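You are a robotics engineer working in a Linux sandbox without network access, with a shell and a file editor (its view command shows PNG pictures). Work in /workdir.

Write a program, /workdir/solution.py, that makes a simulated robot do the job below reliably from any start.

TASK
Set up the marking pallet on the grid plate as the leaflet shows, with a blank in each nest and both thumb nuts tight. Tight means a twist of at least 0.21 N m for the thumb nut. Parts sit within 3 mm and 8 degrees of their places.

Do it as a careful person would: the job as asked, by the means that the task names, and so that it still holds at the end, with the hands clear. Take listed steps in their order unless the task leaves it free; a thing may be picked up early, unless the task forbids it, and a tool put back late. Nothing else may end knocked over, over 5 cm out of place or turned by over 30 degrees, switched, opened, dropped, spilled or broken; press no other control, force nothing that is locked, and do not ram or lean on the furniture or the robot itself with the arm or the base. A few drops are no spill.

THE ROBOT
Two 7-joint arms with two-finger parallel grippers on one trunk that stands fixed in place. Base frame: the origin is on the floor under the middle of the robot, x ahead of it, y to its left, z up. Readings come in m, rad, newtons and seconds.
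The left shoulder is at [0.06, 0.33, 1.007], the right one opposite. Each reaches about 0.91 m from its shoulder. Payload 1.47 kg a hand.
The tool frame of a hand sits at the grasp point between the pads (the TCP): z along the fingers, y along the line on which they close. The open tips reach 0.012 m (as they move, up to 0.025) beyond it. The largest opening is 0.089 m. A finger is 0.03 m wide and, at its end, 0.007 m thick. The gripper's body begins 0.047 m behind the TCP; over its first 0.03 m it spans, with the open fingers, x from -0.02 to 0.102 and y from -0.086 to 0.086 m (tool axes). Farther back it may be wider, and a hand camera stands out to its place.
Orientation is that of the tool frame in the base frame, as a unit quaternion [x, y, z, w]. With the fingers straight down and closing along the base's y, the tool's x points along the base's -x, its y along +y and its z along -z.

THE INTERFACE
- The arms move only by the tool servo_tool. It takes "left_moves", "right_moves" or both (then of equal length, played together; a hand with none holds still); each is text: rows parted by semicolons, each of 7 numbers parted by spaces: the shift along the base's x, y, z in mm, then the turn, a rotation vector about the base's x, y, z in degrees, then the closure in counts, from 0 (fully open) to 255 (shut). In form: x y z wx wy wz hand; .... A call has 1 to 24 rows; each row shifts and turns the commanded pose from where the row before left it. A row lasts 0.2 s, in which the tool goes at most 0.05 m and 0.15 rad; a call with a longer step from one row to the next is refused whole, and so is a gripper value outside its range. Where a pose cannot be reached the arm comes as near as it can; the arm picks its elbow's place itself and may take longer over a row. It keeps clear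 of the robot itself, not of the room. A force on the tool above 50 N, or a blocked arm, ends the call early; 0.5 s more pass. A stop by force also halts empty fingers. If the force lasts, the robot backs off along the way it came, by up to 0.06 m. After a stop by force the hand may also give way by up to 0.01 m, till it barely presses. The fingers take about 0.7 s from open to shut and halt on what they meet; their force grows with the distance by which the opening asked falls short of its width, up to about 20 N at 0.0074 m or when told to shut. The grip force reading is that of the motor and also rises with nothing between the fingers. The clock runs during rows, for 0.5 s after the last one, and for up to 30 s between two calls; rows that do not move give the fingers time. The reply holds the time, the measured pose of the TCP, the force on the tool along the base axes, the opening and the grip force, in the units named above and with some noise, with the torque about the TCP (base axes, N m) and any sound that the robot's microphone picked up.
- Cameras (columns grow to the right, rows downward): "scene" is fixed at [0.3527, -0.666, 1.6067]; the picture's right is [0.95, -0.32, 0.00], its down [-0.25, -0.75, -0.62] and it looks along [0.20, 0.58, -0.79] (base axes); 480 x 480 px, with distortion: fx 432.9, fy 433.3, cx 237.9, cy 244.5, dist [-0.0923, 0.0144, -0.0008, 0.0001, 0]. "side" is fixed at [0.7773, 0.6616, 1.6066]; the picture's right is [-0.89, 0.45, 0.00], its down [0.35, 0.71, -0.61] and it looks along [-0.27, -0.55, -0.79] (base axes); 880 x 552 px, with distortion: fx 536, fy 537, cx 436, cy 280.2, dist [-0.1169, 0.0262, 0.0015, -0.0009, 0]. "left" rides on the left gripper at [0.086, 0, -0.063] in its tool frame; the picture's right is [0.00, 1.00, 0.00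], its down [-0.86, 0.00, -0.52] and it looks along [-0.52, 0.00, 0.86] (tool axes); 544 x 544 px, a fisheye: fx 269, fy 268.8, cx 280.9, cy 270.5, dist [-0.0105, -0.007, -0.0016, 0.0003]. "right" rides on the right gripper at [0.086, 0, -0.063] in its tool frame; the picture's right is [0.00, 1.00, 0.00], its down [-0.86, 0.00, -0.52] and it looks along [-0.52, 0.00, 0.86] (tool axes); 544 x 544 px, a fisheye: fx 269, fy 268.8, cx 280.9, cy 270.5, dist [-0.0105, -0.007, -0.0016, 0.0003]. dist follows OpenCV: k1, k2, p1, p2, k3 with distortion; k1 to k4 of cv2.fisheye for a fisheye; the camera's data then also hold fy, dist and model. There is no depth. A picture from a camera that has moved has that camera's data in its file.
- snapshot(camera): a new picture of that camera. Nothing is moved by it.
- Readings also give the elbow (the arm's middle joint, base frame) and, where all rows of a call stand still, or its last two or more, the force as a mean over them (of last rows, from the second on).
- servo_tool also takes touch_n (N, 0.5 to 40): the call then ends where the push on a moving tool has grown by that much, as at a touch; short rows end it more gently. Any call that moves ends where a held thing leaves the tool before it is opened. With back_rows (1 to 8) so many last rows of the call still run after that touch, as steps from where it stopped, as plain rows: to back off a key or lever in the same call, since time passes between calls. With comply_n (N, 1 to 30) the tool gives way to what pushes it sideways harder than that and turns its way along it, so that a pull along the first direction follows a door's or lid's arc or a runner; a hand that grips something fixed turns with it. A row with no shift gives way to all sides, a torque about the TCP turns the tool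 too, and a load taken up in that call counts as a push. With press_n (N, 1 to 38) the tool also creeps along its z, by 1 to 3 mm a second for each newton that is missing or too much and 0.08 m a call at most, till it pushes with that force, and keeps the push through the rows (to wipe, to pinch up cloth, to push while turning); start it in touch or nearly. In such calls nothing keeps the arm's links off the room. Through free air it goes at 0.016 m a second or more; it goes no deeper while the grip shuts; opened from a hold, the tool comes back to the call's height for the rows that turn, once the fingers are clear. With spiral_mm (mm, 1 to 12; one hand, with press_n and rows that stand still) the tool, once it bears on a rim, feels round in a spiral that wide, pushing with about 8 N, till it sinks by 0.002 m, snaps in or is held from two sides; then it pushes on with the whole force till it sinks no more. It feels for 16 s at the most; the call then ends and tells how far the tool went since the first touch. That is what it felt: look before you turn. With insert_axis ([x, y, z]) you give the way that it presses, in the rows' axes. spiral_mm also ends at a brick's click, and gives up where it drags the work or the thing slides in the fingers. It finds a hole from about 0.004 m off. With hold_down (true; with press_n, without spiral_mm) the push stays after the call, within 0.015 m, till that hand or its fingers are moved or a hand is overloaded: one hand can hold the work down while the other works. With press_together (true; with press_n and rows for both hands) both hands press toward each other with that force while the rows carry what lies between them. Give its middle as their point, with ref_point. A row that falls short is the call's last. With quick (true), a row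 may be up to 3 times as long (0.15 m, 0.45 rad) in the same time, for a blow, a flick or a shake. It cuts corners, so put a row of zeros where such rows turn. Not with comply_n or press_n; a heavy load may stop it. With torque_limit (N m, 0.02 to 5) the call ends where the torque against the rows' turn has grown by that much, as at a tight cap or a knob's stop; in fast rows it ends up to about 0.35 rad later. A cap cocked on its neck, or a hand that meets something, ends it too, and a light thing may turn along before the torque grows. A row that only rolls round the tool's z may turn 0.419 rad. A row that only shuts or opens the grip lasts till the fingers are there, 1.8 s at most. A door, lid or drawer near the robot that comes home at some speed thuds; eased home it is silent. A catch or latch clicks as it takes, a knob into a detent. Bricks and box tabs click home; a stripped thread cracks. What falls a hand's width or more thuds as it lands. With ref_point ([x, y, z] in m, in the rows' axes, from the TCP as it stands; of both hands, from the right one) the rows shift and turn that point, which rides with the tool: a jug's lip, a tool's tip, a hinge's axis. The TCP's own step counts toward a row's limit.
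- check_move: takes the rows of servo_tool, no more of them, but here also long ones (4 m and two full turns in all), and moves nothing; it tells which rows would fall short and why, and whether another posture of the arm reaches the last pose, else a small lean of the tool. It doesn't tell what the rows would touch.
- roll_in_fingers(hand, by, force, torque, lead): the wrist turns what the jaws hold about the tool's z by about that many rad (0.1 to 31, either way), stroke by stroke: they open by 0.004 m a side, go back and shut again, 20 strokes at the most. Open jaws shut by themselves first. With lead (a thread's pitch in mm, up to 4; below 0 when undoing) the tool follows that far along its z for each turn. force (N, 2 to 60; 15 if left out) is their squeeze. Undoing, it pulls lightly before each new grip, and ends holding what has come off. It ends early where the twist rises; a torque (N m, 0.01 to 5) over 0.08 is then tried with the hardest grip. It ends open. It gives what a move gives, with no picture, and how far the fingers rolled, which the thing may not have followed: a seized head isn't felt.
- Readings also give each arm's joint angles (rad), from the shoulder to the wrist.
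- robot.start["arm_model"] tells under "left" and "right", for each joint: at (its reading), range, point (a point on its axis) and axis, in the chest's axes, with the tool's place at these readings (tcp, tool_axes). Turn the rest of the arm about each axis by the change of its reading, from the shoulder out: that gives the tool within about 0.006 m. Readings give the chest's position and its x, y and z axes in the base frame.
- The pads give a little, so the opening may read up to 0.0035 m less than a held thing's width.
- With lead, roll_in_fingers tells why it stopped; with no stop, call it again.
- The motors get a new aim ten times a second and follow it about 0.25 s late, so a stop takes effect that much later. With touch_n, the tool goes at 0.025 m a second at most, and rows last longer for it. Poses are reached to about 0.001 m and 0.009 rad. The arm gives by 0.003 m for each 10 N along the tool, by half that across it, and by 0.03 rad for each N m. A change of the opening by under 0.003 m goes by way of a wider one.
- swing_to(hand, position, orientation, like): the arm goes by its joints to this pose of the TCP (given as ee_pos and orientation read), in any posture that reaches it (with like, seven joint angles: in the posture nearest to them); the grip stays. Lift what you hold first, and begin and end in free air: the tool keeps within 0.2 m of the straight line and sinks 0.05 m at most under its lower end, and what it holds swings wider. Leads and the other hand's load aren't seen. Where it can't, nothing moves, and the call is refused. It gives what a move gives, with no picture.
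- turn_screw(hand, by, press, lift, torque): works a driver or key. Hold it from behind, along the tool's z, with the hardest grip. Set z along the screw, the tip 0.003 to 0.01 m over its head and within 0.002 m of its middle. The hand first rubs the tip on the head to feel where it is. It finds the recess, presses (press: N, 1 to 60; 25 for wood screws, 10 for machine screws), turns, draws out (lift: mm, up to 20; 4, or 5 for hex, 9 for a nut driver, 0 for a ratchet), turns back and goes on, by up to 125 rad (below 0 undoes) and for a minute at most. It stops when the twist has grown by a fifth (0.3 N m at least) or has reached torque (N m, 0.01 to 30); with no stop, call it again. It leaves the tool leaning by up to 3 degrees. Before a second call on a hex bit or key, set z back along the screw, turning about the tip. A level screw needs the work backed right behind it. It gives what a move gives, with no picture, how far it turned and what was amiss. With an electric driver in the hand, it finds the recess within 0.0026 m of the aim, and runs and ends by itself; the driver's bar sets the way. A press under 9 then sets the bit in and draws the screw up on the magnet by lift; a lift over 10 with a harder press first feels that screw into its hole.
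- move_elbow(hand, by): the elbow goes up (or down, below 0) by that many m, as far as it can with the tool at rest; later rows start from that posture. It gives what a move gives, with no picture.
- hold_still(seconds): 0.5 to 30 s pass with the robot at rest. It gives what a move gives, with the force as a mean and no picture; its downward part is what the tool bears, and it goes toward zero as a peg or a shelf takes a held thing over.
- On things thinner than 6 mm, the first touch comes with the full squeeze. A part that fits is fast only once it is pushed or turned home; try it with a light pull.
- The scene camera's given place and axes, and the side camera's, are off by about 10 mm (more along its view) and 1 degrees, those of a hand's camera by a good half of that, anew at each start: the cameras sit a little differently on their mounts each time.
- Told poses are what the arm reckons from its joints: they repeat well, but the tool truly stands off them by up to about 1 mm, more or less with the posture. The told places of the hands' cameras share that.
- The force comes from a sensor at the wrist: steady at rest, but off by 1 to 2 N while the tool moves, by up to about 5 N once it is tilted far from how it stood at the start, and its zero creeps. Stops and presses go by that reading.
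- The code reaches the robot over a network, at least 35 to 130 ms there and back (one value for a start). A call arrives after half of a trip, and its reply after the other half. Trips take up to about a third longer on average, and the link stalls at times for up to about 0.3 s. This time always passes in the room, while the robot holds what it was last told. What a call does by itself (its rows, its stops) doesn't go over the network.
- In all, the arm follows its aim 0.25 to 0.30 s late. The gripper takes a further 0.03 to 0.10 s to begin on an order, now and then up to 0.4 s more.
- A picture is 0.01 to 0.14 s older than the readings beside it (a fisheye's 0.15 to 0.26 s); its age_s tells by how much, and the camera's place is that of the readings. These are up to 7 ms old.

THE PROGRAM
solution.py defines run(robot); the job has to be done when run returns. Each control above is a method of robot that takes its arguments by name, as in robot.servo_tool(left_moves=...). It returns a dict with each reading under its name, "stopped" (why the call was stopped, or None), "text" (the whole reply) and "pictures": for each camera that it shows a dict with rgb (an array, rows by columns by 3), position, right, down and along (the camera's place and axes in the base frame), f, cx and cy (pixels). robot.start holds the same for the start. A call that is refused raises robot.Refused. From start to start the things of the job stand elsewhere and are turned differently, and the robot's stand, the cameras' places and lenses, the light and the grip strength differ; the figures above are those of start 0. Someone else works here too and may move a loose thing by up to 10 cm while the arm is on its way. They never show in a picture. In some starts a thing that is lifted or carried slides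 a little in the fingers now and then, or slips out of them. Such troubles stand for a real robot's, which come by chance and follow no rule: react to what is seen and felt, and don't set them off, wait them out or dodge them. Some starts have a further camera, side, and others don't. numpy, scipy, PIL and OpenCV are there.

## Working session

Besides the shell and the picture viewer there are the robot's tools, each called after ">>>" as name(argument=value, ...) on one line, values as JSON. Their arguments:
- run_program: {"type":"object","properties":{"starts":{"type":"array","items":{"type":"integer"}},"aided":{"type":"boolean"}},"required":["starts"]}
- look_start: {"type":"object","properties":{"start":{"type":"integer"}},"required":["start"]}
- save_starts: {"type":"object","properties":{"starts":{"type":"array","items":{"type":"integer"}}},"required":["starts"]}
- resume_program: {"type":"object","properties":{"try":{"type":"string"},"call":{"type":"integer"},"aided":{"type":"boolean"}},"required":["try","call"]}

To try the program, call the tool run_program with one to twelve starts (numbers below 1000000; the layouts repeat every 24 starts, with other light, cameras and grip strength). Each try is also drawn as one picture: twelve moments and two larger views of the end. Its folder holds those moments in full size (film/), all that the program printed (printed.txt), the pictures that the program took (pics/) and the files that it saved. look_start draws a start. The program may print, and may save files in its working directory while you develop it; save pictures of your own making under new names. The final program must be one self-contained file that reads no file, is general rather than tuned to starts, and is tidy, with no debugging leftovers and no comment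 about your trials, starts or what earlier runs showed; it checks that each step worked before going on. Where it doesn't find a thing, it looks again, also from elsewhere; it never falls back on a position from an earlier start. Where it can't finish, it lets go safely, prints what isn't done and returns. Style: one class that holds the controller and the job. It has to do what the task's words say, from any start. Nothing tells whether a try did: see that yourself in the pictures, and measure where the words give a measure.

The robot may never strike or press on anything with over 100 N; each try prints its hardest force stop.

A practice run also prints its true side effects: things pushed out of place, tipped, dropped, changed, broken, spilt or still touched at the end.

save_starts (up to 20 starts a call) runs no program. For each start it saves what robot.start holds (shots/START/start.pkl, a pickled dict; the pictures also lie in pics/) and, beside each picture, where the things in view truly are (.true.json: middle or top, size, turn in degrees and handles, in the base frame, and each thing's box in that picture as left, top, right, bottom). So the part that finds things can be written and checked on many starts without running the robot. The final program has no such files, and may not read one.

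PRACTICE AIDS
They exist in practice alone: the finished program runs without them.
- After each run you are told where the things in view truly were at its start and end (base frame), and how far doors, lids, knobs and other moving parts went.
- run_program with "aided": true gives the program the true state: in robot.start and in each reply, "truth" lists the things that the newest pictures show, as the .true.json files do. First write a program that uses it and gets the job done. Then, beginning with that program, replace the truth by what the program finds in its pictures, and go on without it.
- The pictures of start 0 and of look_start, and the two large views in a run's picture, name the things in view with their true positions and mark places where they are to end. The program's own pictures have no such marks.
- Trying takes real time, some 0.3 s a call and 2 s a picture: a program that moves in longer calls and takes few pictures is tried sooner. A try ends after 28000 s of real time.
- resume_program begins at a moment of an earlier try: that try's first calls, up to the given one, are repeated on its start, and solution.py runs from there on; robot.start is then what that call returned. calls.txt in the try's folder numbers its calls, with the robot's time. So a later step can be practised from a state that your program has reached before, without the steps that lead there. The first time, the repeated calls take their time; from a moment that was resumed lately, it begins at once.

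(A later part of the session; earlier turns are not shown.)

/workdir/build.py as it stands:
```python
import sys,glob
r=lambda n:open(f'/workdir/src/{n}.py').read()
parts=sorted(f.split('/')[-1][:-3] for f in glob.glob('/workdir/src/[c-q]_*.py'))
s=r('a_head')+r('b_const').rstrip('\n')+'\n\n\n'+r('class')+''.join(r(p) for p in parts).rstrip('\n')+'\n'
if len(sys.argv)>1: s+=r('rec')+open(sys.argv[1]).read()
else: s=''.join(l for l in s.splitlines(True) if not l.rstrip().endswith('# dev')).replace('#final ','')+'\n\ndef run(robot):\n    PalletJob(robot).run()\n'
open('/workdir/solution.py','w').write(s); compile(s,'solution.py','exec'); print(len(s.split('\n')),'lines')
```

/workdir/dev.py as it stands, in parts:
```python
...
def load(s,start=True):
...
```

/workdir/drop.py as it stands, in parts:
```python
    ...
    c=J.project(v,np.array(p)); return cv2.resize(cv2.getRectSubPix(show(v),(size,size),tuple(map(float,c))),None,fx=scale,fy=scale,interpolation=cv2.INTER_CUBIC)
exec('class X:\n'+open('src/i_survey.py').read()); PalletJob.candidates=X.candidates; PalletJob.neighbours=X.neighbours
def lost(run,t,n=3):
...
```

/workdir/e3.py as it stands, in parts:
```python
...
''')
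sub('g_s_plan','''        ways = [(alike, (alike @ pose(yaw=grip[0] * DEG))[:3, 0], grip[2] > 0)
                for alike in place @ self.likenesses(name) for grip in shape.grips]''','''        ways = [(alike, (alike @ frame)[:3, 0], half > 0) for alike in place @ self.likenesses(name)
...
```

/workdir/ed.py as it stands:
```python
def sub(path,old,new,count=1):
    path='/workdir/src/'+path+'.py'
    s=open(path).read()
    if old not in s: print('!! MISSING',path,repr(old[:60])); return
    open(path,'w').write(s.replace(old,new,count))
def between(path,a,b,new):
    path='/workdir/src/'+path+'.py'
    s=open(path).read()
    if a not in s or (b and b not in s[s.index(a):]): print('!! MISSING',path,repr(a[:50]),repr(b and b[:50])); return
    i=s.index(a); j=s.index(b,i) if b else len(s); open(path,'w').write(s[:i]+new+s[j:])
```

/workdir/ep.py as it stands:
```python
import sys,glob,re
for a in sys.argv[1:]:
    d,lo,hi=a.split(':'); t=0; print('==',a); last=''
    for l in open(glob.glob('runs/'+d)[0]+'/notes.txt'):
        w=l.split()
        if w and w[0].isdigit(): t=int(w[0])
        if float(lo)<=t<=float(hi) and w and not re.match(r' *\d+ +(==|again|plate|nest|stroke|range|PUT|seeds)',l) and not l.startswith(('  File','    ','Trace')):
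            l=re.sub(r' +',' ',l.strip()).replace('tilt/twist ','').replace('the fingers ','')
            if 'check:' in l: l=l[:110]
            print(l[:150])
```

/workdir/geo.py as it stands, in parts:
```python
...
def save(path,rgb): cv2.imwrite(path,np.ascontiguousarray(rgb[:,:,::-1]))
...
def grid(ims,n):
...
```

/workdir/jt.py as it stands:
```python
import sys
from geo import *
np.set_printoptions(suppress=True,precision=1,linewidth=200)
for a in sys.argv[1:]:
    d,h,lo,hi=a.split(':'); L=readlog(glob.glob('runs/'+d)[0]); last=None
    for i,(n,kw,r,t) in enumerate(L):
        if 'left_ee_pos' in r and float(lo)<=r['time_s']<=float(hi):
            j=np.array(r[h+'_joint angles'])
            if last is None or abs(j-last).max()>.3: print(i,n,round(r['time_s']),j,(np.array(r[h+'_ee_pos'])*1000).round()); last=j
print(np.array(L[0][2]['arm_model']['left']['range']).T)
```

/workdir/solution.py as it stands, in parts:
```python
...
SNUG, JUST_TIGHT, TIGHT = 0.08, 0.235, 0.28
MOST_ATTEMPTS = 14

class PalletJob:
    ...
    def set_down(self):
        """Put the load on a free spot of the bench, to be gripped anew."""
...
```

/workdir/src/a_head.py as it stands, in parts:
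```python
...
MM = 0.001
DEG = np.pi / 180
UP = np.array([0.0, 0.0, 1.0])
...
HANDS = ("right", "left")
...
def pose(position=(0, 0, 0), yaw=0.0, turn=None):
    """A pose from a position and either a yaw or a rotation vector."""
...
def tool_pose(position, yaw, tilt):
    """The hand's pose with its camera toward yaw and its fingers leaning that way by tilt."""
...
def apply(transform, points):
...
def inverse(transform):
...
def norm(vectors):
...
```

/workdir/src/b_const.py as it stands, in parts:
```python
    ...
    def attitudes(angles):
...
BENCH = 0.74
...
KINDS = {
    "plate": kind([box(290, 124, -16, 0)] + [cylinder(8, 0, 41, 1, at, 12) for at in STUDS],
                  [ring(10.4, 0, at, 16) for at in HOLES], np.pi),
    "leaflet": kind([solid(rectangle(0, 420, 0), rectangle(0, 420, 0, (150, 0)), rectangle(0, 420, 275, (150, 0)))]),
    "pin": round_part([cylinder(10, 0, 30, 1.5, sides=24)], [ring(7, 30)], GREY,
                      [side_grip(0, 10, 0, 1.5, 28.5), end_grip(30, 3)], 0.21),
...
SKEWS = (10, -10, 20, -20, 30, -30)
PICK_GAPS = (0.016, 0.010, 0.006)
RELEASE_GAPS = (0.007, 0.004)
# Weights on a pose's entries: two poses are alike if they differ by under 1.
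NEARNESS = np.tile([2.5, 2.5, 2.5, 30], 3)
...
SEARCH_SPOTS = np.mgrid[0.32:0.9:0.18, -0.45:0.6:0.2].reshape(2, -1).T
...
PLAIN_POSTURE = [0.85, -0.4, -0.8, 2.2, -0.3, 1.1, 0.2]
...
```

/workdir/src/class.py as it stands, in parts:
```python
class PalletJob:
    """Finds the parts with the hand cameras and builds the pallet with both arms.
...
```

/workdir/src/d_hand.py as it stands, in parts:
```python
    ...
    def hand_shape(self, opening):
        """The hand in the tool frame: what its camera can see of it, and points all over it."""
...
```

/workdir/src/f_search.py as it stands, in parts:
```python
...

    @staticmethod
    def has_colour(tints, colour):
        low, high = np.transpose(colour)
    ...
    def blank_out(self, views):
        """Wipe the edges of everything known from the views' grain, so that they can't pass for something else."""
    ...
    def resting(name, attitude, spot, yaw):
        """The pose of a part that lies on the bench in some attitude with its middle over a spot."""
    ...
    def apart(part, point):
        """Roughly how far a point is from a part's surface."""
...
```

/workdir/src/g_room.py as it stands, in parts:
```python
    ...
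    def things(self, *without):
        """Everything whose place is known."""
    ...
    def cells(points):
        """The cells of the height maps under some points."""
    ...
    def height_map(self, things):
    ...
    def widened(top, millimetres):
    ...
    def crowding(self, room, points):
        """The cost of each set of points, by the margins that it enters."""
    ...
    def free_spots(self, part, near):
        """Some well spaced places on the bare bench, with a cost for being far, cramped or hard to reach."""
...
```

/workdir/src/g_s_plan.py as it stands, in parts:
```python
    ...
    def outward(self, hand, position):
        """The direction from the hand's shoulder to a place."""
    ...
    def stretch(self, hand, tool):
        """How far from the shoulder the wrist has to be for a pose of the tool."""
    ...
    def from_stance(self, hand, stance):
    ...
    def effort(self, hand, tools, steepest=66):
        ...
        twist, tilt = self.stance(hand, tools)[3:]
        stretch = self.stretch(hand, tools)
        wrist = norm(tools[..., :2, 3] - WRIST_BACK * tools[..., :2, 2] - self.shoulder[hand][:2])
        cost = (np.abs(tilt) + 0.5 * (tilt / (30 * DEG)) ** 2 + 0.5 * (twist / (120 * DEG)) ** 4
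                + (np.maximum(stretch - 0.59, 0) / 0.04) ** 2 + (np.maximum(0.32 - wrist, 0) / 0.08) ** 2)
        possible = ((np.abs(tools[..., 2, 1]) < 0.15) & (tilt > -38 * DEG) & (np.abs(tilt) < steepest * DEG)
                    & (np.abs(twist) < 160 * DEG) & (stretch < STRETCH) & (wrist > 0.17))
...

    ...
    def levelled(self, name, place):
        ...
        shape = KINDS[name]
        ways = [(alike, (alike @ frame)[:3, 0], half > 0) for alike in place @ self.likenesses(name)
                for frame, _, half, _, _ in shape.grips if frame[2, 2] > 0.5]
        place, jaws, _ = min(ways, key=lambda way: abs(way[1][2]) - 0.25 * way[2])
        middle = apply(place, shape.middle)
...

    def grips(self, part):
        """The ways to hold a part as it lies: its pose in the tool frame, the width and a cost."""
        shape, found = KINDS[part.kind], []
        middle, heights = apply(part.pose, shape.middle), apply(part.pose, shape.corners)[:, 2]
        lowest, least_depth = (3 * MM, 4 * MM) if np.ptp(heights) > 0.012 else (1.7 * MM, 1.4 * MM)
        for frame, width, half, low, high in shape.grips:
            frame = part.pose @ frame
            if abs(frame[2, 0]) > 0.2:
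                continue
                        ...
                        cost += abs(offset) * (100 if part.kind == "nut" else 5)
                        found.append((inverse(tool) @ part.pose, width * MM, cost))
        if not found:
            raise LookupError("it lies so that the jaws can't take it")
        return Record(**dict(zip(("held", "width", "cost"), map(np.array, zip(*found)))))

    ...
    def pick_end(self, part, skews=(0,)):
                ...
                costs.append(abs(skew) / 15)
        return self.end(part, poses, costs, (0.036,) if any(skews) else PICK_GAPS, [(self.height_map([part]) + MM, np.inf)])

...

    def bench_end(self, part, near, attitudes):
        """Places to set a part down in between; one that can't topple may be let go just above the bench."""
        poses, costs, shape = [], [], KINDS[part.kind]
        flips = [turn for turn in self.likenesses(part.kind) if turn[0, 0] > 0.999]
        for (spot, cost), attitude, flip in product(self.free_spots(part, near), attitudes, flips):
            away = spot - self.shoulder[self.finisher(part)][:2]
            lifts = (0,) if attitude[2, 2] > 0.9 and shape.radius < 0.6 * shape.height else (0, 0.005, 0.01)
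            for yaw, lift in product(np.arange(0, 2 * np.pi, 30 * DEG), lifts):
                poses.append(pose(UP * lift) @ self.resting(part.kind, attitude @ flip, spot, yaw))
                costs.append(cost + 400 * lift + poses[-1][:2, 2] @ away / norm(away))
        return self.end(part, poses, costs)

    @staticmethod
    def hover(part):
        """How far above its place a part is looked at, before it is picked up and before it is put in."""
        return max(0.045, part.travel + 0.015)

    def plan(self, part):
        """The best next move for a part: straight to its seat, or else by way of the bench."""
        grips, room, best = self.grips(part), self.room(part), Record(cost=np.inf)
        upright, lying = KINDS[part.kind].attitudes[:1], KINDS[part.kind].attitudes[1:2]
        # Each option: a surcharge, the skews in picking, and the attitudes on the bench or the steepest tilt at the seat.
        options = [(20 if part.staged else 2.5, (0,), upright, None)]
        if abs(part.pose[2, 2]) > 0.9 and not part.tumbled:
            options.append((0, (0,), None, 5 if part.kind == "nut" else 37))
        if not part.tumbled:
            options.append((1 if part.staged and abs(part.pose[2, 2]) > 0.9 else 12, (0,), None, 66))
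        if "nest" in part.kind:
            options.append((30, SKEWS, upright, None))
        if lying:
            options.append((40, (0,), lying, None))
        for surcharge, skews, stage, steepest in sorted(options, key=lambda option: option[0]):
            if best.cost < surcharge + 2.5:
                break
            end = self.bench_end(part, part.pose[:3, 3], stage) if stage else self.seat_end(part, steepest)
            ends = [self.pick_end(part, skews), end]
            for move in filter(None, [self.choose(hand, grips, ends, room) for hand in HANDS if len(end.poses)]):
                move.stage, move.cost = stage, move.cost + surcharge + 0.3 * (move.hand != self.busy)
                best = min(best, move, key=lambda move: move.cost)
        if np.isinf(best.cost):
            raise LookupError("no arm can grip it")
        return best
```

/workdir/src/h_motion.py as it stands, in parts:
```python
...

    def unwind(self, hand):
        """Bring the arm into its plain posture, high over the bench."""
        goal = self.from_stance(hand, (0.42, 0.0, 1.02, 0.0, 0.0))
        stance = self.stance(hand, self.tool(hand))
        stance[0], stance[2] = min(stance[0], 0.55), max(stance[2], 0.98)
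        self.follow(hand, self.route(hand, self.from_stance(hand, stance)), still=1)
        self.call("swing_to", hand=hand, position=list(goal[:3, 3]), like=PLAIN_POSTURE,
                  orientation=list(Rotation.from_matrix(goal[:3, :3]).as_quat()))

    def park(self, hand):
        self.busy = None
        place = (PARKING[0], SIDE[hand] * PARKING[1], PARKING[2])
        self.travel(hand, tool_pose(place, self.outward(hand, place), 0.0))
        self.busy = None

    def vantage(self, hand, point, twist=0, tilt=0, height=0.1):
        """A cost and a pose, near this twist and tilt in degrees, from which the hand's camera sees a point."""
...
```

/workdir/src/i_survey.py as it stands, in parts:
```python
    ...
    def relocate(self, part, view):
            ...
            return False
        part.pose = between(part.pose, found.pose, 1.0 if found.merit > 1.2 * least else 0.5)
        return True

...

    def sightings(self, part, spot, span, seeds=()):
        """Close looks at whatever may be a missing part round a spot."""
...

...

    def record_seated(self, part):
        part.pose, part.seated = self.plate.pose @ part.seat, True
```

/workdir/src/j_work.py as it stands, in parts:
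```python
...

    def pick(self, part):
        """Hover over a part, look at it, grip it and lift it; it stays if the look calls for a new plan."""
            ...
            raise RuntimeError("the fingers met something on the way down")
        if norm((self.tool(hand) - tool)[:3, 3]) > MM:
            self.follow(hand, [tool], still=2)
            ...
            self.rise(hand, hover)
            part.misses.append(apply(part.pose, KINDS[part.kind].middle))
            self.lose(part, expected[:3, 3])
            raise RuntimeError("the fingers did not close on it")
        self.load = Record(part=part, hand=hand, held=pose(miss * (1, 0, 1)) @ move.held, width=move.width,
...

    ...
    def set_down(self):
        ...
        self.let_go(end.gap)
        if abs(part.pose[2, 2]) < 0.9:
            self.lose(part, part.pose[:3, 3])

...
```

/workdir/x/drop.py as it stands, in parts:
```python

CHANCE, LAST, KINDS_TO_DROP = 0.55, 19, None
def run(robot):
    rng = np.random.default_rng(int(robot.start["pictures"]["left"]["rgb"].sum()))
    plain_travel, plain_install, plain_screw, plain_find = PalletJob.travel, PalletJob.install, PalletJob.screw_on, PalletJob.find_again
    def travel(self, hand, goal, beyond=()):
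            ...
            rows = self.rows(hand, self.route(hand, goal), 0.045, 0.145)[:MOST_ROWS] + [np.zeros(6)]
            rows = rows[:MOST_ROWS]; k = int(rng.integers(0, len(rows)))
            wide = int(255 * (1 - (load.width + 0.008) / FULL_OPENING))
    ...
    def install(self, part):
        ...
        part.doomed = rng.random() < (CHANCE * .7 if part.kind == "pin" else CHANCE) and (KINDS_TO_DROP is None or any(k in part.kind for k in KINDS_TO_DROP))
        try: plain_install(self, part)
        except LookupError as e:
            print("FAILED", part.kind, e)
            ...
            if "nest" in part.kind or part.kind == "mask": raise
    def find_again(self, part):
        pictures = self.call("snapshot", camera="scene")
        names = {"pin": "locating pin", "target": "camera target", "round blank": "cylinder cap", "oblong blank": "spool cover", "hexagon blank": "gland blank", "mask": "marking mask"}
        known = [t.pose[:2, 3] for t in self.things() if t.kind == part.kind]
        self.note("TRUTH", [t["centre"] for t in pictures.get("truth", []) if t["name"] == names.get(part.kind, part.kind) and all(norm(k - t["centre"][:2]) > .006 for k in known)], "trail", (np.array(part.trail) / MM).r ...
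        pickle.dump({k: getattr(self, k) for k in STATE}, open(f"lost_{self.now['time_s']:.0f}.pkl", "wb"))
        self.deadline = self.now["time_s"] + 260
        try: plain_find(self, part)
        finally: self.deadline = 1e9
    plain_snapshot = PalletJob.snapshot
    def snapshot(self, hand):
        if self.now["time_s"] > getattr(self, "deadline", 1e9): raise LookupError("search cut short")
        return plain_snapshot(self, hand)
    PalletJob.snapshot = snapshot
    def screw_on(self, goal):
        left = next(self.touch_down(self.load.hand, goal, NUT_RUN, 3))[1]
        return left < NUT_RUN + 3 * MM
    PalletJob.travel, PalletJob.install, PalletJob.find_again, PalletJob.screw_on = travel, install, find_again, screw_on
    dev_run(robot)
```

```bash
cd /workdir; python - <<'E'
from ed import *
# planner
sub('g_s_plan','''        stretch = self.stretch(hand, tools)
        wrist =''','''        stretch, roll = self.stretch(hand, tools), np.abs(tools[..., 2, 1])
        wrist =''')
sub('g_s_plan','''        cost = (np.abs(tilt) + 0.5 *''','''        cost = (np.abs(tilt) + 5 * roll + 0.5 *''')
sub('g_s_plan','((np.abs(tools[..., 2, 1]) < 0.15) & (tilt','((roll < 0.55) & (tilt')
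sub('g_s_plan','''        """The ways to hold a part as it lies: its pose in the tool frame, the width and a cost."""
        shape, found = KINDS[part.kind], []
        middle, heights = apply(part.pose, shape.middle), apply(part.pose, shape.corners)[:, 2]
''','''        """The ways to hold a part as it lies: its pose in the tool frame, the width and a cost."""
        shape, place, found = KINDS[part.kind], self.levelled(part.kind, part.pose), []
        middle, heights = apply(place, shape.middle), apply(place, shape.corners)[:, 2]
''')
sub('g_s_plan','            frame = part.pose @ frame\n','            frame = place @ frame\n')
sub('g_s_plan','found.append((inverse(tool) @ part.pose, width','found.append((inverse(tool) @ place, width')
sub('g_s_plan','''        if not found:
            raise LookupError("it lies so that the jaws can't take it")
        return Record(**dict(zip(("held", "width", "cost"), map(np.array, zip(*found)))))''','''        return Record(**dict(zip(("held", "width", "cost"), map(np.array, zip(*found))))) if found else None''')
sub('g_s_plan','''        ways = [(alike, (alike @ frame)[:3, 0], half > 0) for alike in place @ self.likenesses(name)
                for frame, _, half, _, _ in shape.grips if frame[2, 2] > 0.5]
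''','''        ways = [(alike, (alike @ frame)[:3, 0], half > 0) for alike in place @ self.likenesses(name)
                for frame, _, half, _, _ in shape.grips if frame[2, 2] > 0.5 or "nest" in name]
''')
sub('g_s_plan','''        return self.end(part, poses, costs, (0.036,) if any(skews) else PICK_GAPS, [(self.height_map([part]) + MM, np.inf)])''',
'''        gaps = SKEW_GAPS if any(skews) else PICK_GAPS if self.is_upright(part) else FALLEN_GAPS
        return self.end(part, poses, costs, gaps, [(self.height_map([part]) + MM, np.inf)])''')
sub('b_const','''PICK_GAPS = (0.016, 0.010, 0.006)
RELEASE_GAPS = (0.007, 0.004)
''','''# How much wider than a part the fingers open, in the order of preference.
PICK_GAPS, FALLEN_GAPS, SKEW_GAPS = (0.016, 0.010, 0.006), (0.024, 0.016, 0.010, 0.006), (0.036,)
RELEASE_GAPS = (0.007, 0.004)
''')
between('g_s_plan','    def bench_end(','    @staticmethod\n    def hover','''    def bench_end(self, part, near, attitudes):
        """Places to set a part down in between; one that can't topple may be let go just above the bench."""
        poses, costs, shape, room = [], [], KINDS[part.kind], self.room(part)
        flips = [turn for turn in self.likenesses(part.kind) if turn[0, 0] > 0.999]
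        for (spot, cost), attitude, flip, yaw in product(self.free_spots(part, near), attitudes, flips, range(0, 360, 30)):
            place = self.resting(part.kind, attitude @ flip, spot, yaw * DEG)
            if abs(place[2, 2]) < 0.9:
                # To stand it up from there, a hand has to come in low along its axis.
                tool = tool_pose(apply(place, shape.middle) + 0.024 * UP, np.arctan2(-place[1, 2], -place[0, 2]), 58 * DEG)
                effort = min(self.effort(hand, tool) for hand in HANDS)
                cost += min(effort + self.crowding(room, apply(tool, self.hand_shape(0.036).points)), 15)
            for lift in (0,) if attitude[2, 2] > 0.9 and shape.radius < 0.6 * shape.height else (0, 0.005, 0.01):
                poses.append(pose(UP * lift) @ place)
                costs.append(cost + 400 * lift)
        return self.end(part, poses, costs)

    @staticmethod
    def is_upright(part):
        return not part.tumbled and (abs(part.pose[2, 2]) if KINDS[part.kind].two_sided else part.pose[2, 2]) > 0.9

''')
between('g_s_plan','    def plan(self',None,'''    def plan(self, part):
        """The best next move for a part, straight to its seat or else by way of the bench; None if there is none."""
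        grips, room, best = self.grips(part), self.room(part), Record(cost=np.inf)
        upright, lying = KINDS[part.kind].attitudes[:1], KINDS[part.kind].attitudes[1:2]
        # Each option: a surcharge, the skews in picking, and the attitudes on the bench or the steepest tilt at the seat.
        options = [(20 if part.staged and self.is_upright(part) else 2.5, (0,), upright, None)]
        if self.is_upright(part):
            options.append((0, (0,), None, 5 if part.kind == "nut" else 37))
        if not part.tumbled:
            options.append((1 if part.staged and self.is_upright(part) else 12, (0,), None, 66))
        if "nest" in part.kind and self.is_upright(part):
            options.append((30, SKEWS, upright, None))
        if lying:
            options.append((40, (0,), lying, None))
        for surcharge, skews, stage, steepest in sorted(options, key=lambda option: option[0]):
            if best.cost < surcharge + 2.5 or not grips:
                break
            end = self.bench_end(part, part.pose[:3, 3], stage) if stage else self.seat_end(part, steepest)
            ends = [self.pick_end(part, skews), end]
            for move in filter(None, [self.choose(hand, grips, ends, room) for hand in HANDS if len(end.poses)]):
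                move.stage, move.cost = stage, move.cost + surcharge + 0.3 * (move.hand != self.busy)
                best = min(best, move, key=lambda move: move.cost)
        return best if np.isfinite(best.cost) else None

    def tracks(self, part):
        """Straight ways along which a part could slide, each with a cost for what is in its way and round its end."""
        body, middle = apply(part.pose, KINDS[part.kind].skin), apply(part.pose, KINDS[part.kind].middle)
        ground = self.height_map(self.things(part))
        surroundings = self.widened(np.maximum(ground, self.clutter), 20)
        for angle, length in product(np.arange(0, 360, 15) * DEG, (0.03, 0.06, 0.09, 0.13)):
            track = np.arange(0, length, 4 * MM)[:, None] * (np.cos(angle), np.sin(angle), 0)
            if (self.bench.equations @ [*(middle + track[-1])[:2], 1]).max() < 0.02:
                blocked = (ground[self.cells(body + track[:, None])] > body[:, 2] + 2 * MM).mean(1)
                cramped = (surroundings[self.cells(body + track[-1])] > BENCH + MM).mean()
                yield angle, track, 60 * (blocked.max() - blocked[0]) + 4 * cramped + 15 * length

    def plan_shove(self, part):
        """The best hand and its first and last pose to push a part to free ground with the shut fingers."""
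        body, middle = apply(part.pose, KINDS[part.kind].skin), apply(part.pose, KINDS[part.kind].middle)
        room, itself, shape = self.room(part), self.height_map([part]) + MM, self.hand_shape(0.0)
        best = Record(cost=np.inf)
        for angle, track, cost in sorted(self.tracks(part), key=lambda way: way[2]):
            way = track[1] / norm(track[1])
            lane = body[np.abs((body - middle) @ np.cross(UP, way)) < 7 * MM]
            for turn, tilt in product((0, 90, 180, 270), (0, 20, 40)) if cost < best.cost else ():
                tool = tool_pose((0, 0, 0), angle + turn * DEG, tilt * DEG)
                tips = apply(tool, shape.tips)
                tool[:3, 3] = middle - tips.mean(0) - way * (np.ptp(tips @ way) + np.ptp(body @ way) + 6 * MM) / 2
                swept = apply(tool, shape.points) + track[:, None]
                lift = max((room[0][0][self.cells(swept)] - swept[..., 2]).max(),
                           (itself[self.cells(swept[0])] - swept[0, :, 2]).max()) + MM
                overlap = lane[:, 2].max() - swept[..., 2].min() - lift
                ends = [pose(UP * lift + shift) @ tool for shift in (track[0], track[-1], UP * self.hover(part))]
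                for hand in HANDS if overlap > 3 * MM else ():
                    total = cost + 0.02 / overlap + self.effort(hand, np.array(ends)).max()
                    total += self.crowding(room[-3:], swept + UP * lift).max()
                    best = min(best, Record(cost=total, hand=hand, ends=ends[:2]), key=lambda shove: shove.cost)
        if np.isinf(best.cost):
            raise LookupError("no arm can grip or move it")
        return best
''')

# search loop
between('i_survey','    def find_again(','    def record_seated','''    def find_again(self, part):
        """Look for a missing part where the bench has changed, then along its way, then all over the bench."""
        least, trail = KINDS[part.kind].merit, part.trail or [self.plate.pose[:2, 3]]
        way = np.linspace(trail[0], trail[-1], int(norm(trail[-1] - trail[0]) / 0.12) + 1)
        everywhere = sorted(SEARCH_SPOTS, key=lambda spot: norm(spot - way[0]))
        # Each round: where to look, how widely, and the likeness that ends it; each settles for less than the last.
        rounds = [(self.changed_places(part) if part.trail else (), 0.06, least + 0.22),
                  (way, 0.16, least + 0.1), (everywhere, 0.16, least + 0.03)]
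        best = Record(merit=0.0)
        for spots, span, enough in rounds:
            for found in (found for spot in spots if best.merit < enough for found in self.sightings(part, spot, span)):
                best = max(best, found, key=lambda guess: guess.merit)
                if best.merit > enough:
                    break
            if not part.handled:
                self.new_views = []
        self.new_views = []
        if best.merit < 0.8 * least:
            raise LookupError("it was not found")
        part.pose, part.tumbled, part.staged = best.pose, best.tumbled, False

''')
between('i_survey','    def sightings(','    def find_again(','''    def sightings(self, part, spot, span):
        """Close looks at whatever may be a missing part round a spot; a spot with a height is itself suspected."""
        views, seeds = self.look_around(spot, 0.1 + span / 5), [spot] * (len(spot) == 3)
        if seeds:
            self.recheck(views, spot)
        self.blank_out(views)
        more, _ = self.seeds(views, part.kind, self.things(), np.repeat(spot[:2], 2) + [-span, span] * 2, True)
        more = [seed for seed in more if all(norm((seed - other)[:2]) > 8 * MM for other in seeds)]
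        seeds += more[:1 if seeds else 20 if part.kind == "pin" else 4]
        for guess in self.candidates(part, views, spot, seeds)[:2]:
            yield self.confirm(part, guess, views)

''')

# work
between('j_work','    def pick(','        if norm((self.tool(hand) - tool)[:3, 3]) > MM:','''    def shove(self, part):
        """Push a part that can't be gripped to where it can."""
        move, hover = self.plan_shove(part), pose(UP * self.hover(part))
        hand, (first, last), middle = move.hand, move.ends, apply(part.pose, KINDS[part.kind].middle)
        self.note("SHOVE", part.kind, hand, "tilt/twist", self.stance(hand, first)[:2:-1] / DEG, "cost", round(move.cost, 1), first[:3, 3] / MM, last[:3, 3] / MM)  # dev
        self.set_opening(hand, 0.0)
        self.travel(hand, hover @ first, [first, last])
        self.refused[hand].append(hover @ first)
        if not self.follow(hand, [first], step=0.005, still=1, touch_n=6):
            self.follow(hand, [last], step=0.005, touch_n=6)
        self.note("  shoved", (self.tool(hand) - first)[:3, 3] / MM, self.now["stopped"])  # dev
        self.lose(part, middle + (self.tool(hand) - first)[:3, 3], middle)
        part.handled, part.misses = True, []
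        self.rise(hand, self.hover(part))

    def pick(self, part):
        """Hover over a part, look at it, grip it and lift it; it stays if the look calls for a new plan."""
        middle = apply(part.pose, KINDS[part.kind].middle)
        move = self.plan(part) if sum(self.apart(part, place) < 0 for place in part.misses) < 3 else None
        if move is None:
            self.shove(part)
            return
        hand, end, hover = move.hand, move.ends[0], self.hover(part)
        self.note("PICK", part.kind, hand, "tilt/twist", self.stance(hand, end.tool)[:2:-1] / DEG, "roll", round(end.tool[2, 1], 2), "cost", round(move.cost, 1), "gap", end.gap, "stage" * bool(move.stage), "at", part.pose[:3, 3] / MM)  # dev
        self.set_opening(hand, move.width + end.gap)
        self.travel(hand, pose(UP * hover) @ end.tool, [end.tool])
        view, expected = self.snapshot(hand), part.pose
        if not self.relocate(part, view):
            part.misses += [middle] * bool(part.trail)
            self.lose(part, middle)
            raise RuntimeError("it is not where it was")
        tool = part.pose @ inverse(expected) @ end.tool
        if norm((tool - end.tool)[:3, 3]) > 6 * MM or tool[:3, 2] @ end.tool[:3, 2] < 0.9:
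            return
        felt = self.follow(hand, [pose(UP * (hover - 0.004)) @ tool, tool], step=0.005, still=2, touch_n=7)
        if felt and self.tool(hand)[2, 3] > tool[2, 3] + 2 * MM:
            self.rise(hand, hover)
            self.refused[hand].append(pose(UP * hover) @ end.tool)
            part.misses.append(middle)
            if part.trail:
                self.lose(part, middle)
            raise RuntimeError("the fingers met something on the way down")
''')
sub('j_work','''            part.misses.append(apply(part.pose, KINDS[part.kind].middle))
            self.lose(part, expected[:3, 3])
''','''            part.misses.append(middle)
            self.lose(part, middle)
''')
sub('j_work','''        if abs(part.pose[2, 2]) < 0.9:
            self.lose''','''        if abs(part.pose[2, 2]) < 0.9 and not shape.period:
            self.lose''')
sub('i_survey','''        part.pose = between(part.pose, found.pose, 1.0 if found.merit > 1.2 * least else 0.5)
''','''        doubtful = found.merit < 1.2 * least and found.pose[:3, 2] @ part.pose[:3, 2] > 0
        part.pose = between(part.pose, found.pose, 0.5 if doubtful else 1.0)
''')
between('h_motion','    def unwind(','    def park(','''    def unwind(self, hand):
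        """Bring the arm into its plain posture, high over the bench."""
        stance = self.stance(hand, self.tool(hand))
        stance[0], stance[2] = min(stance[0], 0.55), max(stance[2], 0.98)
        self.follow(hand, self.route(hand, self.from_stance(hand, stance)), still=1)
        # A wrist that is bent backward only gets through straight where the fingers point well outward.
        for distance, tilt in ((0.42, 0), (0.55, 60), (0.5, 35), (0.6, 80)):
            goal = self.from_stance(hand, (distance, 0.0, 1.02, 0.0, tilt * DEG))
            try:
                self.call("swing_to", hand=hand, position=list(goal[:3, 3]), like=PLAIN_POSTURE,
                          orientation=list(Rotation.from_matrix(goal[:3, :3]).as_quat()))
                return
            except self.robot.Refused as trouble:
                print(f"The arm keeps its posture: {trouble}")

''')
E
cat > t33.py <<'E'
from drop import *
J=PalletJob(); ims=[]
for f in sorted(glob.glob('v/case_*.pkl')):
    J.plate,J.leaflet,J.parts,c,J.bench,J.mount,i=pickle.load(open(f,'rb')); J.clutter=c.repeat(4,0).repeat(4,1); part=J.parts[i]; part.staged=False
    t0=time.time(); m=J.plan(part)
    print(f[7:-4],part.kind,round(np.arccos(part.pose[2,2])/DEG),m and (m.hand,round(float(m.cost),1),m.width,[(J.stance(m.hand,e.tool)[3:]/DEG).round().tolist()+[round(float(e.tool[2,1]),2),e.gap,round(float(e.pose[2,2]),1)] for e in m.ends]),round(time.time()-t0))
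    t0=time.time()
    try:
        s=J.plan_shove(part); print('      shove',s.hand,round(float(s.cost),1),J.stance(s.hand,s.ends[0])[3:]/DEG,s.ends[0][:3,3]/MM,round(time.time()-t0))
        top=J.height_map(J.things()); im=np.clip((top-BENCH)/.05,0,1)[...,None]*np.array([200,200,200]); im[J.height_map([part])>BENCH]=(255,60,60); im=np.ascontiguousarray(im.astype(np.uint8))
        for e,col in zip(s.ends,((0,255,0),(0,160,255))): r,c=J.cells(apply(e,J.hand_shape(0.).tips)); cv2.polylines(im,[cv2.convexHull(np.int32(np.column_stack([c,r])))],True,col)
        r,c=J.cells(part.pose[:3,3]); ims.append(im[r-140:r+140,c-140:c+140][::-1,::-1])
    except LookupError as e: print('      ',e)
save('v/a.png',grid(ims,6))
E
python t33.py
```

```text
022_start14_1015 oblong blank 0 ('left', 2.0, np.float64(0.044), [[19.0, 10.0, -0.0, 0.016, 1.0], [-73.0, 10.0, -0.0, 0.007, 1.0]]) 1
      shove left 6.1 [ 8.91 20.  ] [751.59 221.53 770.6 ] 3
022_start17_1113 oblong blank 0 ('left', 2.6, np.float64(0.028), [[66.0, 0.0, 0.0, 0.01, 1.0], [19.0, 0.0, 0.0, 0.007, 1.0]]) 1
      shove left 2.9 [-59.67   0.  ] [575.01 188.84 772.26] 1
022_start17_619 target 90 ('left', 51.4, np.float64(0.027), [[-58.0, 10.0, -0.0, 0.024, 0.0], [-41.0, -20.0, 0.0, 0.007, 0.0]]) 1
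      shove left 3.7 [15.28 20.  ] [770.11 135.96 784.6 ] 1
022_start20_1310 round blank 0 None 3
      shove left 8.3 [-22.79   0.  ] [626.84  98.53 800.76] 1
022_start20_1590 hexagon blank 0 ('left', 2.3, np.float64(0.032), [[-47.0, 0.0, 0.0, 0.016, 1.0], [-27.0, 0.0, 0.0, 0.007, 1.0]]) 0
      shove right 4.4 [44.8 40. ] [566.6  180.09 778.5 ] 3
022_start20_860 target 90 None 2
      shove left 5.0 [26.95  0.  ] [607.69 214.05 772.26] 1
022_start22_686 round nest 57 ('left', 52.2, np.float64(0.014), [[18.0, 55.0, 0.54, 0.024, 0.5], [-91.0, -35.0, 0.0, 0.007, 0.0]]) 3
      shove left 4.9 [28.5  0. ] [647.89 188.82 786.76] 1
022_start4_1166 hexagon nest 19 ('left', 6.4, np.float64(0.05), [[17.0, 0.0, -0.32, 0.024, 0.9], [-12.0, 0.0, -0.0, 0.007, 1.0]]) 1
      shove left 4.0 [18.49  0.  ] [613.28 145.   786.76] 1
022_start6_730 round blank 38 ('left', 8.0, np.float64(0.036000000000000004), [[-88.0, 25.0, -0.26, 0.024, 0.8], [9.0, -10.0, -0.0, 0.007, 1.0]]) 2
      shove left 2.4 [-36.25   0.  ] [577.11 102.48 800.76] 1
022_start9_1536 mask 0 ('right', 1.1, np.float64(0.044), [[59.0, 0.0, 0.0, 0.016, 1.0], [64.0, 0.0, 0.0, 0.007, 1.0]]) 0
      shove left 1.7 [2.89 0.  ] [441.48 -92.08 766.76] 2
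022_start9_807 round nest 180 ('left', 50.8, np.float64(0.05), [[3.0, 55.0, -0.0, 0.024, -1.0], [55.0, -35.0, -0.0, 0.007, 0.0]]) 1
      shove left 2.7 [15.28  0.  ] [582.95 187.11 766.76] 1
```

View /workdir/v/a.png

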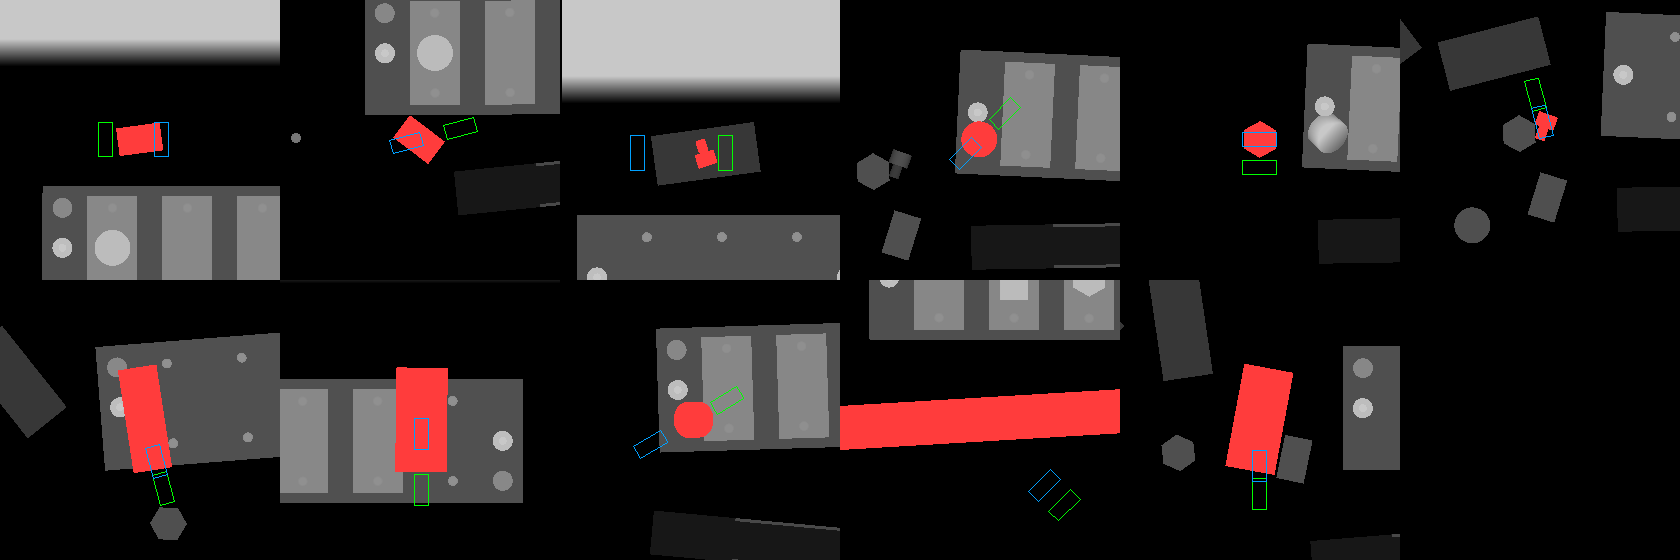

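```bash
cd /workdir; python - <<'E'
from ed import *
sub('g_s_plan','''            lane = body[np.abs((body - middle) @ np.cross(UP, way)) < 7 * MM]
''','''            aside = np.abs((body - middle) @ np.cross(UP, way))
            rear, summit = ((middle - body[aside < 0.018]) @ way).max(), body[aside < 0.008, 2].max()
''')
sub('g_s_plan','''way * (np.ptp(tips @ way) + np.ptp(body @ way) + 6 * MM) / 2''','''way * (np.ptp(tips @ way) / 2 + rear + 3 * MM)''')
sub('g_s_plan','overlap = lane[:, 2].max() - swept','overlap = summit - swept')
sub('g_s_plan','total = cost + 0.02 / overlap + self','total = cost + 0.02 / overlap + 0.7 * (turn % 180 == 0) + self')
E
python ep.py 022_start3:255:305 | cut -c1-200; python jt.py 022_start3:right:270:302 | tail -22; awk '$0 ~ /^ *(16[5-9]|17[0-8])[ .:]/' runs/022_start3/calls.txt | cut -c1-150; ls runs/022_start3/state_*
```

```text
== 022_start3:255:305
260 candidate [311.2 1.7 745. ] up 0.0 False 0.42 0.51
260 PICK pin right [-35. 115.5] cost 14.7 gap 0.016 stage at [296.5 4.2 745. ]
266 see pin [ 0.2 -1. ] 4.3 merit 0.29
272 shut 9.9 miss [-0.2 0. 0.5] grip 19.9
285 down [433.5 -50.5 740. ] 1.0 0.0 [ 0.2 0.6 -0.8]
288 PICK pin right [ 0. -6.8] cost 1.5 gap 0.016 at [433.5 -50.5 740. ]
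292 see pin [-0.4 -0.2] 0.0 merit 0.49
297 shut 9.9 miss [ 0.2 -0.1 -1.3] grip 19.7
298 check: right hand would fall short: row 5, 6, 7 (row 5: the arm is stretched; short by 0.011 m and 0.017 r
pin: it found no way there; nothing moved.
301 check: right hand would fall short: row 5, 6, 7, 8 (row 5: joint 6 at its end (1 is at the shoulder); shor
pin: it found no way there; nothing moved.
303 check: right hand would fall short: row 5, 6, 7, 8 (row 5: joint 6 at its end (1 is at the shoulder); shor
pin: it found no way there; nothing moved.
305 check: right hand would fall short: row 5, 6, 7, 8 (row 5: joint 6 at its end (1 is at the shoulder); shor
pin: it found no way there; nothing moved.
157 servo_tool 271 [ 1.2  0.2 -0.   2.5 -1.3  0.6 -0.7] [295.   3. 771.]
161 servo_tool 280 [ 2.2  0.6 -1.3  2.4  3.1  0.1 -2.3] [396. -42. 817.]
162 servo_tool 281 [ 2.3  1.  -1.2  2.3  3.1 -0.1 -1.6] [408. -50. 816.]
164 servo_tool 285 [ 2.2  1.2 -1.1  2.2  2.8 -0.1 -1.2] [407. -50. 770.]
168 servo_tool 292 [ 0.3  0.7  0.6  1.6  2.7 -1.  -2.7] [433. -50. 829.]
174 servo_tool 301 [ 0.1  0.6  0.9  1.3  2.7 -1.4 -2.7] [433. -51. 979.]
[[-3.1 -2.  -3.1 -0.1 -3.1 -1.7 -3.1]
 [ 3.1  2.1  3.1  3.2  3.1  3.1  3.1]]
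165 286.2 s servo_tool
166 287.8 s servo_tool
167 288.4 s check_move
168 291.7 s servo_tool
169 291.8 s snapshot
170 294.9 s servo_tool
171 296.6 s servo_tool
172 298.0 s servo_tool
173 298.4 s check_move
174 300.8 s servo_tool
175 301.2 s check_move
176 302.8 s servo_tool
177 303.2 s check_move
178 304.8 s servo_tool
runs/022_start3/state_125.pkl
runs/022_start3/state_202.pkl
runs/022_start3/state_218.pkl
runs/022_start3/state_258.pkl
runs/022_start3/state_276.pkl
runs/022_start3/state_324.pkl
runs/022_start3/state_368.pkl
runs/022_start3/state_383.pkl
runs/022_start3/state_404.pkl
runs/022_start3/state_422.pkl
runs/022_start3/state_465.pkl
runs/022_start3/state_520.pkl
runs/022_start3/state_54.pkl
runs/022_start3/state_553.pkl
runs/022_start3/state_609.pkl
runs/022_start3/state_624.pkl
runs/022_start3/state_639.pkl
runs/022_start3/state_681.pkl
runs/022_start3/state_69.pkl
```

```bash
cd /workdir; cat > x/unw.py <<'E'


def run(robot):
    def first(J):
        h = "right"; J.closure[h] = 255; J.busy = h
        J.parts = [p for p in J.parts if p.seated or p.pose is not None]
        jt = lambda tag: builtins.print(tag, np.round(J.now[h + "_joint angles"], 2).tolist(), (J.tool(h)[:3, 3] / MM).round().tolist(), J.now["stopped"], J.now["time_s"])
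        jt("start")
        for distance, tilt in ((0.42, 0), (0.55, 60), (0.5, 35), (0.6, 80)):
            goal = J.from_stance(h, (distance, 0.0, 1.02, 0.0, tilt * DEG))
            try:
                J.call("swing_to", hand=h, position=list(goal[:3, 3]), like=PLAIN_POSTURE, orientation=list(Rotation.from_matrix(goal[:3, :3]).as_quat()))
                jt(f"swing {tilt}"); break
            except robot.Refused as e: builtins.print("refused", tilt, e)
        for distance, tilt in ((0.55, 40), (0.58, 60), (0.6, 75), (0.42, 0)):
            goal = J.from_stance(h, (distance, 0.0, 1.02, 0.0, tilt * DEG))
            J.follow(h, J.route(h, goal), still=2); jt(f"rows {tilt}")
            if J.now[h + "_joint angles"][5] < 0 or abs(J.now[h + "_joint angles"][4]) > 1.5:
                try:
                    J.call("swing_to", hand=h, position=list(goal[:3, 3]), like=PLAIN_POSTURE, orientation=list(Rotation.from_matrix(goal[:3, :3]).as_quat()))
                    jt(f"swing there {tilt}")
                except robot.Refused as e: builtins.print("refused", tilt, e)
    dev_run(robot, state="/workdir/runs/022_start3/state_125.pkl", first=first)
E
python build.py x/unw.py
```

```text
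1956 lines
```

>>> resume_program(try="022_start3", call=174)

```text
start 3: the program crashed; ended at 317 s after 11 calls; force stops 0; side effects: mp pin5 is still touched; picture: runs/023_start3/film.png
truly, at the start (base frame, m): grid plate middle [0.524, 0.05, 0.771], turned 116.0 degrees; locating pin middle [0.459, -0.208, 0.755], turned 26.0 degrees; locating pin middle [0.297, -0.132, 0.755], turned 36.0 degrees; locating pin middle [0.274, -0.204, 0.755], turned -158.0 degrees; locating pin middle [0.641, -0.149, 0.755], turned 10.0 degrees; locating pin middle [0.432, -0.254, 0.755], turned -134.0 degrees; locating pin middle [0.293, -0.017, 0.755], turned -54.0 degrees; camera target middle [0.513, -0.275, 0.753], turned -26.0 degrees; camera target middle [0.278, -0.059, 0.753], turned -49.0 degrees; round nest middle [0.588, 0.359, 0.747], turned 58.0 degrees; cylinder cap middle [0.304, 0.393, 0.75], turned -68.0 degrees; oblong nest middle [0.493, 0.502, 0.747], turned 113.0 degrees; spool cover middle [0.719, 0.389, 0.75], turned -156.0 degrees; hexagon nest middle [0.387, 0.471, 0.747], turned 9.0 degrees; gland blank middle [0.477, 0.368, 0.75], turned 152.0 degrees; marking mask middle [0.351, 0.053, 0.749], turned -93.0 degrees
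truly, at the end (base frame, m): grid plate middle [0.524, 0.05, 0.771], turned 116.0 degrees; locating pin middle [0.521, -0.035, 0.761], turned 146.0 degrees; locating pin middle [0.297, -0.132, 0.755], turned 36.0 degrees; locating pin middle [0.274, -0.204, 0.755], turned -158.0 degrees; locating pin middle [0.593, 0.0, 0.761], turned 52.0 degrees; locating pin middle [0.432, -0.254, 0.755], turned -134.0 degrees; locating pin middle [0.481, -0.33, 0.992], turned 91.0 degrees; camera target middle [0.513, -0.275, 0.753], turned -26.0 degrees; camera target middle [0.278, -0.059, 0.753], turned -49.0 degrees; round nest middle [0.588, 0.359, 0.747], turned 58.0 degrees; cylinder cap middle [0.304, 0.393, 0.75], turned -68.0 degrees; oblong nest middle [0.493, 0.502, 0.747], turned 113.0 degrees; spool cover middle [0.719, 0.389, 0.75], turned -156.0 degrees; hexagon nest middle [0.387, 0.471, 0.747], turned 9.0 degrees; gland blank middle [0.477, 0.368, 0.75], turned 152.0 degrees; marking mask middle [0.351, 0.053, 0.749], turned -93.0 degrees
start [0.15, 0.64, 0.87, 1.33, 2.66, -1.39, -2.66] [433.0, -51.0, 979.0] None 300.8
refused 0 it found no way there; nothing moved
refused 60 it found no way there; nothing moved
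refused 35 it found no way there; nothing moved
refused 80 it found no way there; nothing moved
rows 40 [-0.87, 0.28, 1.12, 1.76, 2.54, -0.62, -2.63] [610.0, -330.0, 1020.0] None 304.8
refused 40 it found no way there; nothing moved
rows 60 [-1.24, 0.54, 1.63, 2.3, 1.05, -0.68, -1.27] [641.0, -330.0, 1020.0] None 307.8
swing there 60 [-0.05, 0.01, 0.05, 2.46, -0.02, -0.38, 0.02] [640.0, -330.0, 1020.0] None 310.6
rows 75 [-0.04, 0.23, 0.05, 2.44, 0.02, -0.84, -0.02] [660.0, -330.0, 1020.0] None 312.6
swing there 75 [-0.04, 0.23, 0.05, 2.44, 0.02, -0.84, -0.02] [660.0, -330.0, 1020.0] None 313.4
rows 0 [0.04, -0.2, -0.04, 2.1, -0.0, 1.24, 0.01] [480.0, -330.0, 1020.0] None 317.1
Traceback (most recent call last):
  File "solution.py", line 1955, in run
    dev_run(robot, state="/workdir/runs/022_start3/state_125.pkl", first=first)
    ~~~~~~~^^^^^^^^^^^^^^^^^^^^^^^^^^^^^^^^^^^^^^^^^^^^^^^^^^^^^^^^^^^^^^^^^^^^
  File "solution.py", line 1932, in dev_run
    print("END", J.now["time_s"]); builtins.print(open("notes.txt").read().split("\n")[-3][:200])
                                                  ~~~~~~~~~~~~~~~~~~~~~~~~~~~~~~~~~~~~^^^^
IndexError: list index out of range
```

```bash
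cd /workdir; python - <<'E'
from ed import *
between('h_motion','    def unwind(','    def park(','''    def unwind(self, hand):
        """Bring the arm into its plain posture, high over the bench."""
        stance = self.stance(hand, self.tool(hand))
        stance[0], stance[2] = min(stance[0], 0.55), max(stance[2], 0.98)
        self.follow(hand, self.route(hand, self.from_stance(hand, stance)), still=1)
        # A wrist that is bent the wrong way can only swing round while it is nearly straight.
        plain, *straight = (self.from_stance(hand, (distance, 0.0, 1.02, 0.0, tilt * DEG))
                            for distance, tilt in ((0.42, 0), (0.58, 60), (0.56, 48), (0.6, 72)))
        for goal in (plain, *straight):
            if goal is not plain:
                self.follow(hand, self.route(hand, goal), still=2)
            try:
                self.call("swing_to", hand=hand, position=list(goal[:3, 3]), like=PLAIN_POSTURE,
                          orientation=list(Rotation.from_matrix(goal[:3, :3]).as_quat()))
                break
            except self.robot.Refused as trouble:
                print(f"The arm keeps its posture: {trouble}.")
        self.follow(hand, self.route(hand, plain), still=1)

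''')
sub('b_const','MOST_ATTEMPTS = 14','MOST_ATTEMPTS = 24')
sub('rec','''.split("\\n")[-3][:200])''','''.split("\\n")[-3:][0][:200])''')
s=open('x/drop.py').read()
s=s.replace('k = int(rng.integers(0, len(rows)))','k = int(rng.integers(0 if rng.random() < .5 else int(.6 * len(rows)), len(rows)))')
s=s.replace('''        try: plain_install(self, part)
''','''        try:
            if "nest" in part.kind and part.pose is not None and rng.random() < FLIP:
                self.note("FLIPTEST", part.kind); keep = PalletJob.pocket_side
                PalletJob.pocket_side = lambda self, views, name, place, others: place
                doomed, part.doomed = part.doomed, False
                part.pose = part.pose @ pose(UP * .014, turn=(np.pi, 0, 0))
                try:
                    for _ in range(5):
                        if part.pose is None or part.pose[2, 2] > .9: break
                        if not self.load: self.pick(part)
                        if self.load:
                            self.load.stage = self.load.stage or KINDS[part.kind].attitudes[:1]
                            self.set_down()
                except RuntimeError as e: print("fliptest:", e)
                PalletJob.pocket_side = keep
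            plain_install(self, part)
''')
s=s.replace('''        finally: self.deadline = 1e9
''','''        finally: self.deadline = 1e9
        if rng.random() < SHOVE and not getattr(part, "shoved", False):
            part.shoved = True
            try: self.plan_shove(part); part.misses = [apply(part.pose, KINDS[part.kind].middle)] * 3
            except LookupError: print("no test shove")
''')
s=s.replace('CHANCE, LAST, KINDS_TO_DROP = 0.55, 19, None','CHANCE, LAST, KINDS_TO_DROP, FLIP, SHOVE = 0.55, 19, None, 0.12, 0.15').replace('+ 260','+ 420').replace('> 1700','> 1900')
s=s.replace('int(robot.start["pictures"]["left"]["rgb"].sum())','int(robot.start["pictures"]["left"]["rgb"].sum()) + 1')
open('x/drop.py','w').write(s)
E
python build.py x/drop.py; python -m pyflakes solution.py 2>/dev/null | head; cat t22.py | head -20; cat ds.py
```

```text
2002 lines
from tr import *
import time
def survey_views(d):
    if '007_' in d:
        s=int(d.split('start')[1]); J,V=world(s); J.parts=[]; return J,V
    J,T=traces(d); t0=float([l for l in open(d+'/notes.txt') if '== call' in l][0].split()[0])
    V=[v for v in views_of(d,J) if v.t<t0+.6]; J.now=readlog(d)[0][2]; V=[J.make_view(h,J.now['pictures'][h]) for h in HANDS]+V
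    J.plate,J.leaflet,J.parts=T[0].things[0],T[0].things[1],[]
    return J,V
if __name__=='__main__':
  for a in sys.argv[1:]:
    d=glob.glob('runs/'+a)[0]; s=int(d.split('start')[1]); J,V=survey_views(d); N=[]; J.note=lambda *a:N.append(a); t=time.time()
    J.find_parts(V); TT=parts_of(s%24); bad=[]
    for x in J.parts:
        e=[norm(x.pose[:2,3]-q.pose[:2,3]) if x.pose is not None else 9 for q in TT if q.kind==x.kind]
        if e and min(e)>.003: bad.append((x.kind,round(min(e)/MM),None if x.pose is None else (x.pose[:2,3]/MM).round().tolist()))
    print(s,f'{time.time()-t:.0f}s',[n for n in N if n[1] or n[0] in('pin','mask')],bad,flush=True)
import sys,glob,re
n=f=0
for d in sorted(glob.glob(f'runs/{sys.argv[1]}*')):
    out=[];cur=None
    for l in open(d+'/notes.txt'):
        w=l.split()
        if '== call' in l or l.startswith('END'):
            t=float(w[0]) if '==' in l else float(w[1])
            if cur and (cur['drop'] or cur['ev']):
                n+=cur['drop']; f+=bool(cur['fail'])
                if cur['fail'] or cur['ev'].count('c')+cur['ev'].count('w')+cur['ev'].count('m')+cur['ev'].count('i')+cur['ev'].count('n')>0 or t-cur['t']>160: out.append(f"{cur['kind']}@{cur['t']:.0f}+{t-cur['t']:.0f} {cur['ev']} {cur['fail']}")
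                else: out.append('ok')
            cur=dict(t=t,kind='',drop=0,ev='',fail='')
        elif cur:
            if 'PICK' in l: cur['kind']=re.search(r'PICK (.*) (left|right)',l)[1]
            if 'DROP' in l: cur['drop']=1
            for k,c in (('slipped','S'),('not close','c'),('not where','w'),('met some','m'),('not go in','i'),('not seen','n'),('anew','a'),("can't get",'r'),('fell short','f')):
                if k in l and not l.startswith('A view') and 'FAILED' not in l: cur['ev']+=c
            if 'FAILED' in l: cur['fail']='FAIL '+l.split(cur['kind'])[-1].strip()
    print(d[9:],'ok×%d'%out.count('ok'),' | '.join(o for o in out if o!='ok'))
print(n,'drops',f,'failed')
```

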